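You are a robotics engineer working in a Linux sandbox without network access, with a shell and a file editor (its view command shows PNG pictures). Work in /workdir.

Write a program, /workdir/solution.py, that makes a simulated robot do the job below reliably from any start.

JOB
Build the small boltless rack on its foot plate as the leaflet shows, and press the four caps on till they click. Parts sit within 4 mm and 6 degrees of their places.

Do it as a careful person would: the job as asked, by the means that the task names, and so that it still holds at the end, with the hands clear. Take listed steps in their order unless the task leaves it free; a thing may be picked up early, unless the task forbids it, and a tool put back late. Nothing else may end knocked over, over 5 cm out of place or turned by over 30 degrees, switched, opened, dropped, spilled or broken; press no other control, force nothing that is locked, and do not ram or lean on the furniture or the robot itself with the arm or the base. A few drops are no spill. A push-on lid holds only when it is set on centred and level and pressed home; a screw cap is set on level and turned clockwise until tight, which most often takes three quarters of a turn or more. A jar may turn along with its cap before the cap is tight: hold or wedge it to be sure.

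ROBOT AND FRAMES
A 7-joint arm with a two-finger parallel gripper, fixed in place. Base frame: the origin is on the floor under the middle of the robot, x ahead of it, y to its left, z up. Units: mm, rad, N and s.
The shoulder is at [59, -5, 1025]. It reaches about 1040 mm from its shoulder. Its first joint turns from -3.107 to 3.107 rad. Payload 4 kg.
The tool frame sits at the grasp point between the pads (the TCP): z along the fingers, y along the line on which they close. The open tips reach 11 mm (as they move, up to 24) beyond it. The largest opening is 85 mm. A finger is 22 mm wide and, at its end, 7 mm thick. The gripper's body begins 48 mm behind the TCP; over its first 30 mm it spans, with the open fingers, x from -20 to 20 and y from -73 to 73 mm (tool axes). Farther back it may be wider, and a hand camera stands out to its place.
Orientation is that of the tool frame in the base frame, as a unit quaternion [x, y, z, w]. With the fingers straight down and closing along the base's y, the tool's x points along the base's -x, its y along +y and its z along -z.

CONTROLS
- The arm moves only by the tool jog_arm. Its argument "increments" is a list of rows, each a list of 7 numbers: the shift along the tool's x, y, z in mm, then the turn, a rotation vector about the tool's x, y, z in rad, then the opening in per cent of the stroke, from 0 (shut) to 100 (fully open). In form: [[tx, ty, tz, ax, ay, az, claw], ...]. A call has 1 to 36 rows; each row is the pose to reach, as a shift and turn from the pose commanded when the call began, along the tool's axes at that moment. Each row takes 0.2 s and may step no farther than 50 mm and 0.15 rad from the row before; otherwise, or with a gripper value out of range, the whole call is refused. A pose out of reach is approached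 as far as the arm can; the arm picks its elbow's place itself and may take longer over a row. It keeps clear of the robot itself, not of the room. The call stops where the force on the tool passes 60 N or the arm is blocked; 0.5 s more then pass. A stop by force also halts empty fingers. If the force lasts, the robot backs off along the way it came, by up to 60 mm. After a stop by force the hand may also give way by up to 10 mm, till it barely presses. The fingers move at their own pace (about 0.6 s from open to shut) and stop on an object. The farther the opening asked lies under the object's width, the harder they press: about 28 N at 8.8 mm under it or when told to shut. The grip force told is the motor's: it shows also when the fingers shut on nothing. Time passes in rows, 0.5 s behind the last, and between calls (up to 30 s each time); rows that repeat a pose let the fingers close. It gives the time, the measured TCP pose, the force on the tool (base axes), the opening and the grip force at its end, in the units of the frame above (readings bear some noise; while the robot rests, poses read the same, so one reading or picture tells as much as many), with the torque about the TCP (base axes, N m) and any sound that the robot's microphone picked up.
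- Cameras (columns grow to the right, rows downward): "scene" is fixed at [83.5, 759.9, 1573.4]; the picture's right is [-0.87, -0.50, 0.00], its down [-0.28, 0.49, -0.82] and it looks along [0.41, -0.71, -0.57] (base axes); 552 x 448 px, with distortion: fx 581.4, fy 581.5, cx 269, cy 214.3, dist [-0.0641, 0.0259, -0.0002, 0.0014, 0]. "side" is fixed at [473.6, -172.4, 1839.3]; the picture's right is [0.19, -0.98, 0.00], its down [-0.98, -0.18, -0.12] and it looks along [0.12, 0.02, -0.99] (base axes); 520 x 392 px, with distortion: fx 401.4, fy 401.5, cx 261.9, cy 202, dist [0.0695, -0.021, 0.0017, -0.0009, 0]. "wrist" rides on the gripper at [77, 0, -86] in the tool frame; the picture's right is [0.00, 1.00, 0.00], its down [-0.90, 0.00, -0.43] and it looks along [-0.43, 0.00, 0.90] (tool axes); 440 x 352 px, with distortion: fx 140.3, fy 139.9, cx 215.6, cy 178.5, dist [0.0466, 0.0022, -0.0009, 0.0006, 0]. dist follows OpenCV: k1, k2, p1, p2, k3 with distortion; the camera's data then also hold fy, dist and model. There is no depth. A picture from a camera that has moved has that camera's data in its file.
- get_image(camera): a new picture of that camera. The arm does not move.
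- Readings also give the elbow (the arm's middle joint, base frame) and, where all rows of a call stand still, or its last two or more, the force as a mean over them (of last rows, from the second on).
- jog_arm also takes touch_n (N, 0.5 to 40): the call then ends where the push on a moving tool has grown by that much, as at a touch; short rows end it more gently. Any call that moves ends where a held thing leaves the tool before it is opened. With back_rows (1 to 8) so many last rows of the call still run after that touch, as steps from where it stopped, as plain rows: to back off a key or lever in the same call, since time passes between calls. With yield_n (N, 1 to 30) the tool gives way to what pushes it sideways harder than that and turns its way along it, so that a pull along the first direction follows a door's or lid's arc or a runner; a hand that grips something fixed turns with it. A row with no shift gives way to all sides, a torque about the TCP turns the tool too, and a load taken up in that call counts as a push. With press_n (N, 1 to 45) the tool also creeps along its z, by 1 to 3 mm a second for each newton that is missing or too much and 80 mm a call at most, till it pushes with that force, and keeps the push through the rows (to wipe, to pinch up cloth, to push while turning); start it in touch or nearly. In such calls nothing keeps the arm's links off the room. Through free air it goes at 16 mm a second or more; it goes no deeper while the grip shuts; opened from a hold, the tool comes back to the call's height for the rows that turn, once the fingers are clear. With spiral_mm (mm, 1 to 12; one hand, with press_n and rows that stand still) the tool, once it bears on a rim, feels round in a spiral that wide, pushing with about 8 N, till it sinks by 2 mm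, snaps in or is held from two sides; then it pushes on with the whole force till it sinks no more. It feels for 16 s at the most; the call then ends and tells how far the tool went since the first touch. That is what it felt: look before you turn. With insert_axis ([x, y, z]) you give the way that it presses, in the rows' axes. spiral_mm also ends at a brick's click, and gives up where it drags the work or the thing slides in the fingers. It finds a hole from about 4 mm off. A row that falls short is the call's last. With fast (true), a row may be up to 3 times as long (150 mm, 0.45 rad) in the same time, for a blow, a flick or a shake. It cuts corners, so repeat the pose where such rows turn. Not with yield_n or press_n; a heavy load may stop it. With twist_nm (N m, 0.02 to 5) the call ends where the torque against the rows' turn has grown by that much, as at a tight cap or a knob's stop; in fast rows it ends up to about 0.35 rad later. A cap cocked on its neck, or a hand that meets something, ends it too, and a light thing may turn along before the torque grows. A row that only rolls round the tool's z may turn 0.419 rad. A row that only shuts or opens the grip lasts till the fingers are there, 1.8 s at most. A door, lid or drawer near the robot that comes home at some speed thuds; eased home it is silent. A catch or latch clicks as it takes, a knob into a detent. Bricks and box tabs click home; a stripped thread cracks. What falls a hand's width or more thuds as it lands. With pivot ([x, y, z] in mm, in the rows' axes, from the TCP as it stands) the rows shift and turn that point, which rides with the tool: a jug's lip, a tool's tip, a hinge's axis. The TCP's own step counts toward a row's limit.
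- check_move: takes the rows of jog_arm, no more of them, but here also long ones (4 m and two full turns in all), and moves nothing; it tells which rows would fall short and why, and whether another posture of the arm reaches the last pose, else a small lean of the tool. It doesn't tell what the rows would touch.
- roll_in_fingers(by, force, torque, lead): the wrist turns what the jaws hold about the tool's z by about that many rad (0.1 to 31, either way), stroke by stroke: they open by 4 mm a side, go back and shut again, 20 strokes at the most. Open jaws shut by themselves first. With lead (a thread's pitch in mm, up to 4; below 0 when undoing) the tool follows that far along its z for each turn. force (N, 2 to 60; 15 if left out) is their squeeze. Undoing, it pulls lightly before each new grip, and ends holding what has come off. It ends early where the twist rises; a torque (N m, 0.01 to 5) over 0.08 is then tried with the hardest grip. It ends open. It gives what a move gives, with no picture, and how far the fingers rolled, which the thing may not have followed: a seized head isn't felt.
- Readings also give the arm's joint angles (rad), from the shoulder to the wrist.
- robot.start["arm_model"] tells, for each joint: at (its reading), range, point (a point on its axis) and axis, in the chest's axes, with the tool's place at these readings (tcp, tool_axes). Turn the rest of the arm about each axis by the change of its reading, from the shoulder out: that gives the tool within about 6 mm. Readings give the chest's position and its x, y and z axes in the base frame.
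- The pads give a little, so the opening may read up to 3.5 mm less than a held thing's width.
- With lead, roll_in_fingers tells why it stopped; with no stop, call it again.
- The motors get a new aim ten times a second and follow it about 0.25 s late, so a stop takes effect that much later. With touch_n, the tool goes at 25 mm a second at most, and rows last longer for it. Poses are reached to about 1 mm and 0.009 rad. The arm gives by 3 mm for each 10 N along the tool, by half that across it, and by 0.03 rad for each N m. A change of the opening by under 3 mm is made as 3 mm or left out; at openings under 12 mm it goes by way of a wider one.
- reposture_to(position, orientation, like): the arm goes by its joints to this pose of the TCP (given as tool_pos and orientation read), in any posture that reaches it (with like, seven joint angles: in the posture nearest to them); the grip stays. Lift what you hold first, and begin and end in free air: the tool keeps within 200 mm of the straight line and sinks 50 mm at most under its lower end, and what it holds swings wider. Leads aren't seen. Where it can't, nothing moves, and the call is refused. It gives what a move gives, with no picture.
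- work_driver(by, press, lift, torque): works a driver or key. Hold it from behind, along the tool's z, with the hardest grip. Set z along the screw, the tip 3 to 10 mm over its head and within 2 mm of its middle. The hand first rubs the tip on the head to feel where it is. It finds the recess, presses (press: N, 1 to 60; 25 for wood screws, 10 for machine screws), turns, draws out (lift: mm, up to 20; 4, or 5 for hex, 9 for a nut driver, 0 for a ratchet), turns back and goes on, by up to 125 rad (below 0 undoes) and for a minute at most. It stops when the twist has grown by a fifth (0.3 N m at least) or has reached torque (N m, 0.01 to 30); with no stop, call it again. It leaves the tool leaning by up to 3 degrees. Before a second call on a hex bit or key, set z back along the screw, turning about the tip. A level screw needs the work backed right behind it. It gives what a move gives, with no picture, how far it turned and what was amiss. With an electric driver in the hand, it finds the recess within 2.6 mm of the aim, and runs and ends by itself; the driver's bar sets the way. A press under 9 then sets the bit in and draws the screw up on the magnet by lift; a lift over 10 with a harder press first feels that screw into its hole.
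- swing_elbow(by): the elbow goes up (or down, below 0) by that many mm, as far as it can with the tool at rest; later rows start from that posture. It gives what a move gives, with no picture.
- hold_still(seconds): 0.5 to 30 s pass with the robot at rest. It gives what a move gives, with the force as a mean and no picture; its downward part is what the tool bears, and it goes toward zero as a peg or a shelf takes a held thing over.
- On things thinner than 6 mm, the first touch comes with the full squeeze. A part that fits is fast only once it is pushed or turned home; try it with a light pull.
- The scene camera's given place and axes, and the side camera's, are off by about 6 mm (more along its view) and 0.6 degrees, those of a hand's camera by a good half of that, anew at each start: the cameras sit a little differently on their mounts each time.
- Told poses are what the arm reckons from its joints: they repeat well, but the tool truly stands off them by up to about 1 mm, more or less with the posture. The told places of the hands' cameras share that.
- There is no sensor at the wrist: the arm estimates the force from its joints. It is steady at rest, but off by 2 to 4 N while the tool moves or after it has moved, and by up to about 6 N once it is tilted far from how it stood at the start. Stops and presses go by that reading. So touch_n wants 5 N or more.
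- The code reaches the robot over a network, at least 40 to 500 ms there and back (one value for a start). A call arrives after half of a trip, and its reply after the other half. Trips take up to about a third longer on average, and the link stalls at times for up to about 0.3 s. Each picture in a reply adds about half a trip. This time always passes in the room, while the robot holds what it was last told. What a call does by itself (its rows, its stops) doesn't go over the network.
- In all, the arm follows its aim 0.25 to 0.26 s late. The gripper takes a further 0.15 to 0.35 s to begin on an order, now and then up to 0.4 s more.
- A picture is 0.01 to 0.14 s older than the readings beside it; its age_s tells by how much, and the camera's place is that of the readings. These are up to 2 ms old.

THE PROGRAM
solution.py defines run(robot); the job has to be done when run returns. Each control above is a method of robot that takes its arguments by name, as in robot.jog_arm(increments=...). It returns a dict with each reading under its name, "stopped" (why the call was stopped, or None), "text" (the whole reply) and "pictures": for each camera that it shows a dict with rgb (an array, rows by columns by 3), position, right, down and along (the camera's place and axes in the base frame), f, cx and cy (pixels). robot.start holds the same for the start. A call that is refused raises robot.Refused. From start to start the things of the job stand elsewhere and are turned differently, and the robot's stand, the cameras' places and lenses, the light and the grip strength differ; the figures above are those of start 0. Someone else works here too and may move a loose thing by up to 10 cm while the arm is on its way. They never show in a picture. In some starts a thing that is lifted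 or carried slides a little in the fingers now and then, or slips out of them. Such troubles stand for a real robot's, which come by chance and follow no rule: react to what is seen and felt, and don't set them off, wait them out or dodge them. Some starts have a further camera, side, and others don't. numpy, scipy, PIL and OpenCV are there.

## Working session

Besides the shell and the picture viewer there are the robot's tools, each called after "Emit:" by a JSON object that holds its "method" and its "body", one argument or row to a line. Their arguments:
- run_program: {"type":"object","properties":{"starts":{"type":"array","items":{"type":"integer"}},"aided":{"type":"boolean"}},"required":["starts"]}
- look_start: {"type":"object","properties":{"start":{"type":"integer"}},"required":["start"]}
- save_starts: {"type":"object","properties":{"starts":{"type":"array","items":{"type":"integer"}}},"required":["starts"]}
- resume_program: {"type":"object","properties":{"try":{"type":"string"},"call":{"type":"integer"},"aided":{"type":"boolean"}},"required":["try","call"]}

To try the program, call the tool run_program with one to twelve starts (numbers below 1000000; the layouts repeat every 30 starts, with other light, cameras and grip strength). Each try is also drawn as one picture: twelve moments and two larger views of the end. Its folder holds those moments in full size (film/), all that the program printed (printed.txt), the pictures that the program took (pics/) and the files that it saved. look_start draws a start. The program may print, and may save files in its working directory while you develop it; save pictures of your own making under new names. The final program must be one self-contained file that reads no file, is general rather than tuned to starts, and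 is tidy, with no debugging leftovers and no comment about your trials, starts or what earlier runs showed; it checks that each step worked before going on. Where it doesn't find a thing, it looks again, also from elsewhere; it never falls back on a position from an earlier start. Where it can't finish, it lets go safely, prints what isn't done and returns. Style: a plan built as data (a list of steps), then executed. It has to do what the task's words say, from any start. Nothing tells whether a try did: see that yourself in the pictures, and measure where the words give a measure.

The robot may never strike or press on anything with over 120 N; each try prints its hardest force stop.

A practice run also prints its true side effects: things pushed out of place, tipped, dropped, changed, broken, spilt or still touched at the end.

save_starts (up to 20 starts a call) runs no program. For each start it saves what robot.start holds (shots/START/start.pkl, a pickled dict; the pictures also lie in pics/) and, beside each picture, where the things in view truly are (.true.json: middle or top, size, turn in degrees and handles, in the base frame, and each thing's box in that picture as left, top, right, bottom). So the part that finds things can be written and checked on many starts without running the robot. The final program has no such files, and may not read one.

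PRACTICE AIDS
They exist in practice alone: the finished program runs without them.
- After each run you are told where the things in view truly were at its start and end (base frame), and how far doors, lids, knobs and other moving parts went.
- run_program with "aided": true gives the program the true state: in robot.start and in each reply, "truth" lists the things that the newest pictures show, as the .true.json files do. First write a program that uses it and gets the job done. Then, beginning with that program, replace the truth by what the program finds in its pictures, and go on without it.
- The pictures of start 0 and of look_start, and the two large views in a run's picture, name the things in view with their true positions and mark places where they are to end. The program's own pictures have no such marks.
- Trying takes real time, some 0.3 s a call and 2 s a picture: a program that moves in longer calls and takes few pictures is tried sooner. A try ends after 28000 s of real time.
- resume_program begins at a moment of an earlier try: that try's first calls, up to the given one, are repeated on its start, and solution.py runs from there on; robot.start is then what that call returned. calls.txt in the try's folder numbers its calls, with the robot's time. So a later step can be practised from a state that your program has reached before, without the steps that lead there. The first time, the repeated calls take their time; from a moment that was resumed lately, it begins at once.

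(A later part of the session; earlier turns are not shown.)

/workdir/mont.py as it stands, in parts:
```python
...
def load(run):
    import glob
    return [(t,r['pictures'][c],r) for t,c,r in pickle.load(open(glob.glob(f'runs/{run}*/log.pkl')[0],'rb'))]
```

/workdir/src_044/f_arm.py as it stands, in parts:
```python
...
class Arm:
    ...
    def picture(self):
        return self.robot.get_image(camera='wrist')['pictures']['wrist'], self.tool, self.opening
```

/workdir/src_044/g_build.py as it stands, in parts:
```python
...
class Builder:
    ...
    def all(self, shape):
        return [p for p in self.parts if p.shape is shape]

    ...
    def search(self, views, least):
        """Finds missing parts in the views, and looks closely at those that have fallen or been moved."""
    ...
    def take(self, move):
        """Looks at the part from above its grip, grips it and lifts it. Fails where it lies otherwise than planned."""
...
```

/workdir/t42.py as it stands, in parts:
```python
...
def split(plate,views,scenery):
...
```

```bash
cd /workdir/runs/046_start262 && awk '$2>560 && $2<760' calls.txt | tr '\n' ';' | sed 's/ s / /g; s/jog_arm/j/g; s/get_image/IMG/g'; echo; ls pics | head -4; ls pics | wc -l; python - <<'EOF'
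import json,glob
for f in sorted(glob.glob('pics/*wrist.json'))[55:85]:
    j=json.load(open(f)); print(f, j.get('time'), [round(x) for x in j['position']], [round(x,2) for x in j['along']])
EOF
```

```text
170 561.5 j;171 564.0 j;172 566.9 j;173 567.2 IMG;174 571.2 j;175 571.5 IMG;176 575.8 j;177 583.9 j;178 585.6 j;179 586.0 IMG;180 587.9 j;181 590.6 j;182 592.6 j;183 594.9 j;184 603.4 j;185 606.9 j;186 607.3 IMG;187 609.2 j;188 612.2 j;189 614.5 j;190 617.0 j;191 620.9 j;192 621.2 IMG;193 625.1 j;194 625.5 IMG;195 628.0 j;196 635.3 j;197 635.7 IMG;198 637.5 j;199 640.2 j;200 642.3 j;201 644.6 j;202 650.9 j;203 651.3 IMG;204 653.2 j;205 656.3 j;206 658.6 j;207 661.1 j;208 664.5 j;209 664.8 IMG;210 668.8 j;211 669.1 IMG;212 671.9 j;213 679.4 j;214 679.8 IMG;215 681.7 j;216 684.6 j;217 686.7 j;218 688.9 j;219 695.0 j;220 697.7 j;221 699.9 j;222 708.0 j;223 710.5 j;224 710.9 IMG;225 716.2 j;226 716.5 IMG;227 722.4 j;228 722.8 IMG;229 728.7 j;230 729.0 IMG;231 734.9 j;232 735.2 IMG;233 740.3 j;234 740.7 IMG;235 745.5 j;236 746.0 IMG;237 750.5 j;238 750.8 IMG;239 756.0 j;240 756.3 IMG;
000_scene.json
000_scene.png
000_side.json
000_side.png
640
pics/251_wrist.json None [777, 74, 1081] [-0.15, -0.02, -0.99]
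pics/253_wrist.json None [765, -146, 1084] [-0.14, 0.03, -0.99]
pics/256_wrist.json None [629, 272, 913] [-0.06, -0.24, -0.97]
pics/267_wrist.json None [326, 444, 1100] [-0.22, -0.37, -0.9]
pics/269_wrist.json None [421, 342, 1101] [-0.06, -0.43, -0.9]
pics/271_wrist.json None [562, 120, 1102] [-0.42, -0.02, -0.91]
pics/274_wrist.json None [556, -4, 1101] [-0.34, -0.27, -0.9]
pics/276_wrist.json None [504, -262, 1101] [-0.33, 0.28, -0.9]
pics/278_wrist.json None [435, -338, 1101] [-0.42, 0.09, -0.9]
pics/280_wrist.json None [613, -406, 1104] [-0.06, -0.01, -1.0]
pics/282_wrist.json None [710, -170, 1098] [-0.04, -0.28, -0.96]
pics/284_wrist.json None [747, -18, 1105] [-0.04, 0.04, -1.0]
pics/286_wrist.json None [686, 244, 1097] [0.13, -0.25, -0.96]
pics/288_wrist.json None [628, 389, 1104] [-0.06, 0.01, -1.0]
pics/291_wrist.json None [440, 566, 1100] [0.17, -0.12, -0.98]
pics/294_wrist.json None [261, 214, 1077] [0.42, 0.06, -0.9]
pics/296_wrist.json None [340, 84, 1076] [0.4, -0.15, -0.9]
pics/298_wrist.json None [343, -66, 1077] [0.27, -0.34, -0.9]
pics/303_wrist.json None [268, -227, 1066] [0.39, 0.18, -0.9]
pics/305_wrist.json None [351, -102, 1066] [0.26, 0.34, -0.9]
pics/307_wrist.json None [364, 48, 1066] [0.07, 0.42, -0.9]
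pics/309_wrist.json None [308, 184, 1066] [-0.14, 0.41, -0.9]
pics/312_wrist.json None [632, 564, 1168] [0.21, 0.03, -0.98]
pics/314_wrist.json None [764, 386, 1168] [0.22, -0.04, -0.98]
pics/316_wrist.json None [843, 176, 1167] [0.19, -0.08, -0.98]
pics/319_wrist.json None [860, -47, 1169] [0.16, -0.14, -0.98]
pics/321_wrist.json None [816, -265, 1168] [0.11, -0.18, -0.98]
pics/323_wrist.json None [713, -463, 1167] [0.06, -0.2, -0.98]
pics/325_wrist.json None [716, -373, 1038] [-0.13, 0.07, -0.99]
pics/327_wrist.json None [796, -168, 1039] [-0.15, 0.03, -0.99]
```

```bash
cd /workdir && cat > drops.py <<'EOF'
import glob,re,numpy as np
rows=[]
for f in sorted(glob.glob('runs/*/log.txt')):
    L=open(f).read().split('\n')
    kind=None; last=None; take=None; ttake=0
    for i,l in enumerate(L):
        m=re.search(r'PUT (\w+)',l)
        if m: kind=m.group(1)
        if 'SURVEY' in l: last=[np.array(eval(x)) for x in re.findall(r'cap(\[[-\d,]*\])',l)]
        m=re.search(r'TAKE \[([^\]]*)\]',l)
        if m: take=np.array([float(x) for x in m.group(1).split()]); ttake=float(l.split()[0])
        if 'fell out' in l and 'TROUBLE' in l and kind=='cap':
            p=None
            for k in range(i,0,-1):
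                m=re.search(r'jog \d+ .*?\[([-\d., ]+)\] F',L[k])
                if m: p=np.array(eval(m.group(1))); break
            nxt=next((x for x in L[i:] if 'SURVEY' in x),'')
            new=[np.array(eval(x)) for x in re.findall(r'cap(\[[-\d,]*\])',nxt)]
            new=[c for c in new if c[2]<900 and all(np.linalg.norm(c-o)>8 for o in last)]
            print(f[5:17],'from',take.astype(int),'at',p.astype(int),'landed',[(c.tolist(),int(np.linalg.norm(c[:2]-p[:2]))) for c in new])
EOF
python drops.py
```

```text
012_start17/ from [500 258 748] at [680 -75 946] landed [([636, 19, 754], 103)]
016_start14/ from [802 207 748] at [ 741 -175 1010] landed [([798, -33, 748], 153)]
016_start14/ from [692  37 748] at [ 683 -151  975] landed [([692, -144, 886], 11)]
016_start14/ from [533  23 748] at [647  -8 928] landed [([645, 32, 748], 40)]
016_start16/ from [568 387 748] at [665 268 855] landed [([636, 316, 748], 56)]
016_start16/ from [636 316 748] at [758  58 933] landed [([532, 45, 748], 226)]
016_start16/ from [519 247 748] at [597 169 852] landed [([535, 210, 749], 73)]
016_start19/ from [452  62 748] at [ 557 -208  964] landed [([591, -85, 753], 127)]
016_start19/ from [423 249 748] at [513 189 842] landed [([505, 212, 748], 24)]
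016_start19/ from [621 -43 748] at [ 674 -299  950] landed [([697, -444, 748], 146)]
016_start19/ from [397 110 748] at [466  68 856] landed [([468, 65, 748], 3)]
016_start23/ from [494  67 748] at [ 649 -167  979] landed [([650, -171, 886], 4)]
016_start23/ from [815 136 749] at [675  38 900] landed [([699, 55, 749], 28)]
017_start14/ from [802 207 748] at [ 741 -174 1012] landed []
017_start14/ from [692  37 748] at [ 684 -151  977] landed [([686, -127, 887], 24)]
017_start14/ from [ 686 -127  887] at [630 138 893] landed []
017_start19/ from [423 249 748] at [ 490 -276  961] landed [([499, -250, 886], 27)]
017_start19/ from [397 110 748] at [ 432 -220  965] landed [([644, -312, 754], 230)]
017_start20/ from [507 186 748] at [598 -15 901] landed [([581, 34, 748], 52)]
017_start20/ from [581  34 748] at [599 -39 897] landed [([531, 57, 748], 118)]
017_start20/ from [531  57 748] at [ 592 -129  936] landed [([571, -96, 753], 40)]
018_start22/ from [587 168 748] at [657 -10 962] landed [([542, 47, 748], 129)]
020_start125 from [825 116 748] at [726  97 867] landed [([771, 98, 748], 44)]
021_start139 from [453  63 748] at [588 -46 901] landed [([558, -39, 754], 31)]
021_start139 from [425 250 748] at [ 661 -123  964] landed [([671, -69, 749], 55)]
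021_start139 from [600 300 754] at [600 275 803] landed [([608, 252, 754], 24)]
021_start147 from [596 196 748] at [587  -4 895] landed [([520, 28, 749], 74)]
022_start30/ from [568  47 748] at [527 -10 857] landed [([525, 67, 753], 77)]
022_start30/ from [929  99 749] at [659 -26 972] landed []
022_start44/ from [691  37 749] at [688   3 974] landed [([661, -8, 749], 30)]
022_start44/ from [531  23 749] at [701 -32 958] landed [([500, 321, 749], 407), ([723, 352, 754], 385)]
022_start44/ from [723 352 754] at [ 455 -171 1011] landed [([454, -157, 749], 14)]
022_start49/ from [623 -42 748] at [618 -92 872] landed [([560, -77, 749], 60)]
022_start53/ from [494  65 749] at [ 646 -161  978] landed [([648, -162, 887], 1)]
022_start53/ from [515 154 748] at [691 -69 948] landed [([754, -138, 749], 92)]
022_start53/ from [393  96 748] at [550  44 889] landed [([492, 109, 748], 86)]
022_start53/ from [580 340 754] at [587 326 793] landed [([578, 343, 754], 19)]
029_start168 from [503 299 749] at [586 159 878] landed [([680, 210, 749], 106)]
031_start199 from [452  61 749] at [554 -11 873] landed [([500, 51, 754], 82)]
031_start203 from [495  67 748] at [503  61 872] landed []
031_start206 from [399 188 748] at [474 150 843] landed [([501, 199, 754], 55)]
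031_start206 from [438  40 749] at [439  43 797] landed []
033_start202 from [769 332 747] at [733  29 948] landed [([920, 96, 748], 197)]
033_start202 from [920  96 748] at [752 -16 951] landed [([744, 105, 748], 122)]
034_start208 from [633 279 748] at [634 276 869] landed [([617, 264, 754], 20)]
035_start211 from [530 110 748] at [ 544 -164  934] landed [([546, -124, 749], 40)]
035_start227 from [433 -22 749] at [432 -14 798] landed []
037_start237 from [701  27 748] at [698  29 968] landed [([708, 39, 754], 13)]
039_start237 from [598 -41 748] at [538 -30 833] landed [([525, 4, 754], 37)]
039_start237 from [580  40 754] at [595  -4 902] landed [([616, -98, 749], 95)]
```

```bash
cd /workdir && cp solution.py solution_final_046.py && cmp solution.py runs/046_start273/solution.py && python - <<'EOF'
import numpy as np
# plate; 4 posts; 2 beams; deck; 4 caps  (x, y, z, yaw), as told at the end of run 046
D={
263:"581 -144 761 7;470 -218 832 7;692 -69 832 7;454 -99 832 7;707 -188 832 -173;589 -203 863 -173;574 -84 863 -173;581 -144 885 -173;692 -69 908 8;455 -98 909 7;470 -218 908 -84;707 -188 908 8",
264:"563 -185 761 93;496 -69 832 93;616 -62 832 93;509 -308 832 93;629 -301 832 93;503 -188 863 -87;623 -182 863 -87;564 -184 885 -87;629 -301 909 -177;616 -62 908 95;497 -69 909 2;509 -307 909 93",
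265:"597 -198 761 23;684 -96 832 -157;463 -188 832 23;510 -299 832 -157;731 -207 832 -157;574 -142 863 23;620 -253 863 -158;597 -198 885 -157;684 -97 908 -68;463 -189 909 -67;730 -207 908 23;510 -299 909 -157",
266:"567 -184 761 79;486 -290 832 -101;531 -55 832 79;649 -77 832 79;604 -313 832 -101;509 -173 863 79;627 -195 863 -101;568 -184 885 79;649 -77 909 169;486 -290 909 -11;604 -313 908 79;531 -55 909 -100",
267:"736 -172 761 97;691 -298 832 -83;809 -284 832 97;782 -47 832 -83;662 -61 832 97;795 -165 863 -83;677 -180 863 -83;736 -172 885 97;782 -47 908 97;809 -284 908 97;662 -61 908 97;691 -298 908 -83",
268:"527 168 761 -49;651 117 832 131;404 218 832 -49;493 297 832 -49;561 38 832 131;483 129 863 -49;572 208 863 -49;528 169 885 131;651 117 908 131;404 218 909 -49;561 39 909 -139;494 297 908 -49",
269:"601 -267 761 89;659 -387 832 89;662 -148 832 89;539 -385 832 89;542 -146 832 89;541 -266 863 -91;660 -267 863 89;601 -266 885 -91;662 -148 908 -90;659 -387 908 89;539 -385 908 180;542 -146 908 -1",
270:"672 -153 761 -97;627 -27 832 83;746 -41 832 -97;598 -264 832 83;717 -279 832 -97;613 -145 863 83;732 -160 863 83;673 -152 885 -97;598 -264 909 83;746 -42 908 83;717 -279 908 83;627 -27 908 173",
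271:"602 -265 761 179;483 -204 832 -1;721 -326 832 -1;722 -206 832 179;482 -324 832 179;602 -205 863 -1;601 -325 863 179;602 -265 885 0;721 -206 908 -90;483 -204 908 179;483 -324 909 -91;720 -326 908 -90",
272:"555 -137 761 -62;665 -215 832 118;559 -271 832 -62;446 -60 832 118;552 -4 832 -62;503 -165 863 -62;609 -109 863 -62;556 -137 885 -62;446 -61 908 -62;552 -5 908 118;558 -271 909 118;665 -215 909 28",
273:"575 -122 761 -102;659 -17 832 78;492 -227 832 -102;541 7 832 78;609 -252 832 -102;517 -110 863 78;634 -135 863 -102;575 -122 885 78;541 7 908 -101;659 -17 909 -103;492 -226 908 79;609 -252 908 -12"}
nom=[(120,60,832,180)]*4+[(0,60,863,180)]*2+[(0,0,885,180)]+[(120,60,908.5,90)]*4
for k,s in D.items():
    P=np.array([r.split() for r in s.split(';')],float); a=np.radians(P[0,3]); R=np.array([[np.cos(a),np.sin(a)],[-np.sin(a),np.cos(a)]])
    d=[np.linalg.norm(np.r_[np.abs(R@(p[:2]-P[0,:2])),p[2]]-n[:3]) for p,n in zip(P[1:],nom)]
    t=[abs((p[3]-P[0,3]+n[3]/2)%n[3]-n[3]/2) for p,n in zip(P[1:],nom)]
    print(k,'worst %.1f mm %.0f deg'%(max(d),max(t)))
EOF
```

```text
263 worst 1.3 mm 1 deg
264 worst 1.4 mm 2 deg
265 worst 1.7 mm 1 deg
266 worst 1.2 mm 1 deg
267 worst 1.8 mm 0 deg
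268 worst 1.6 mm 0 deg
269 worst 1.4 mm 1 deg
270 worst 1.4 mm 0 deg
271 worst 2.4 mm 1 deg
272 worst 2.2 mm 0 deg
273 worst 1.2 mm 1 deg
```

View /workdir/runs/046_start264/film.png

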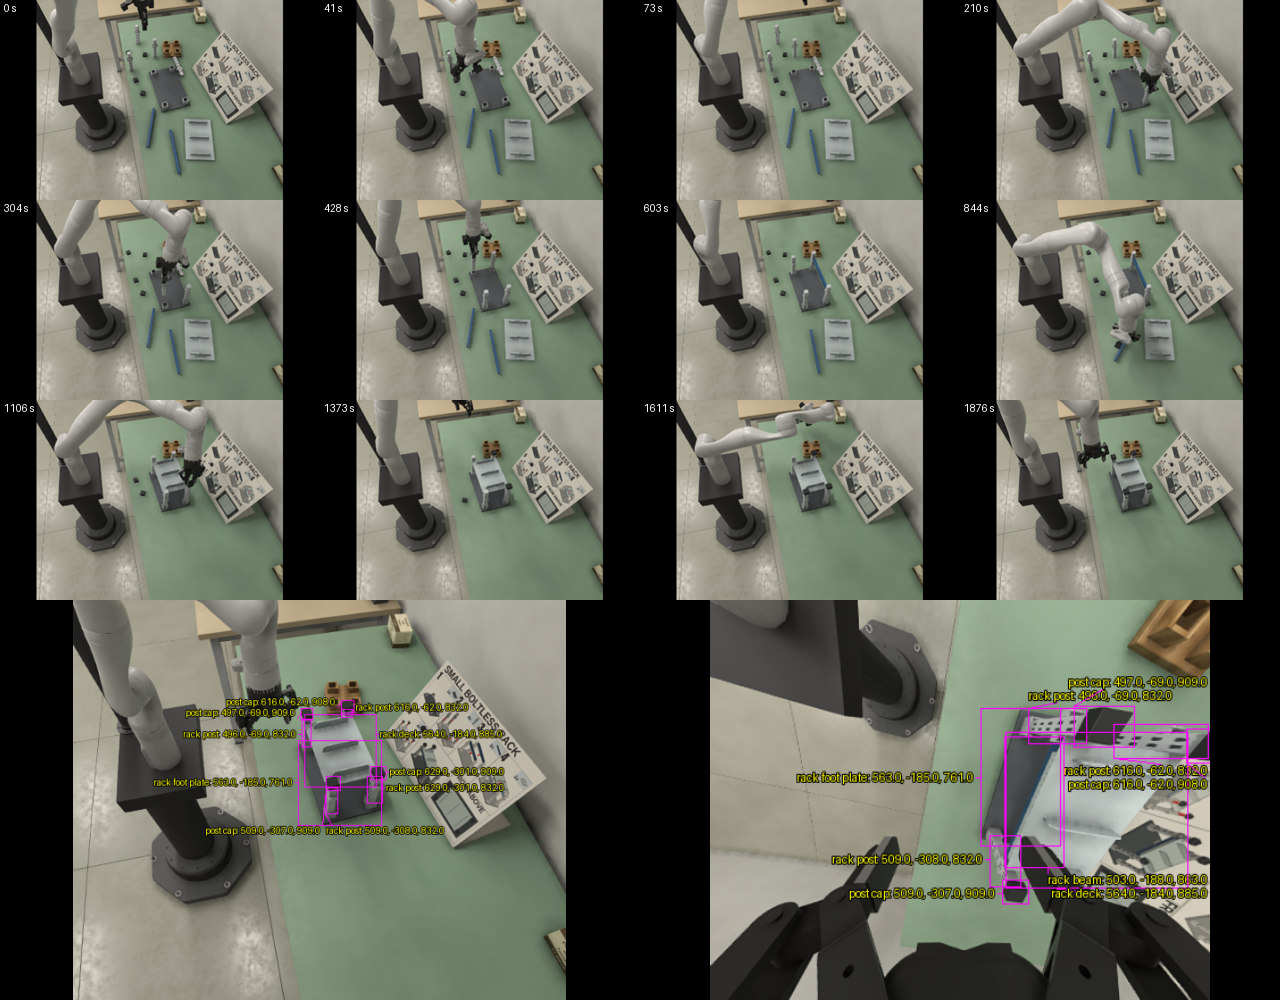

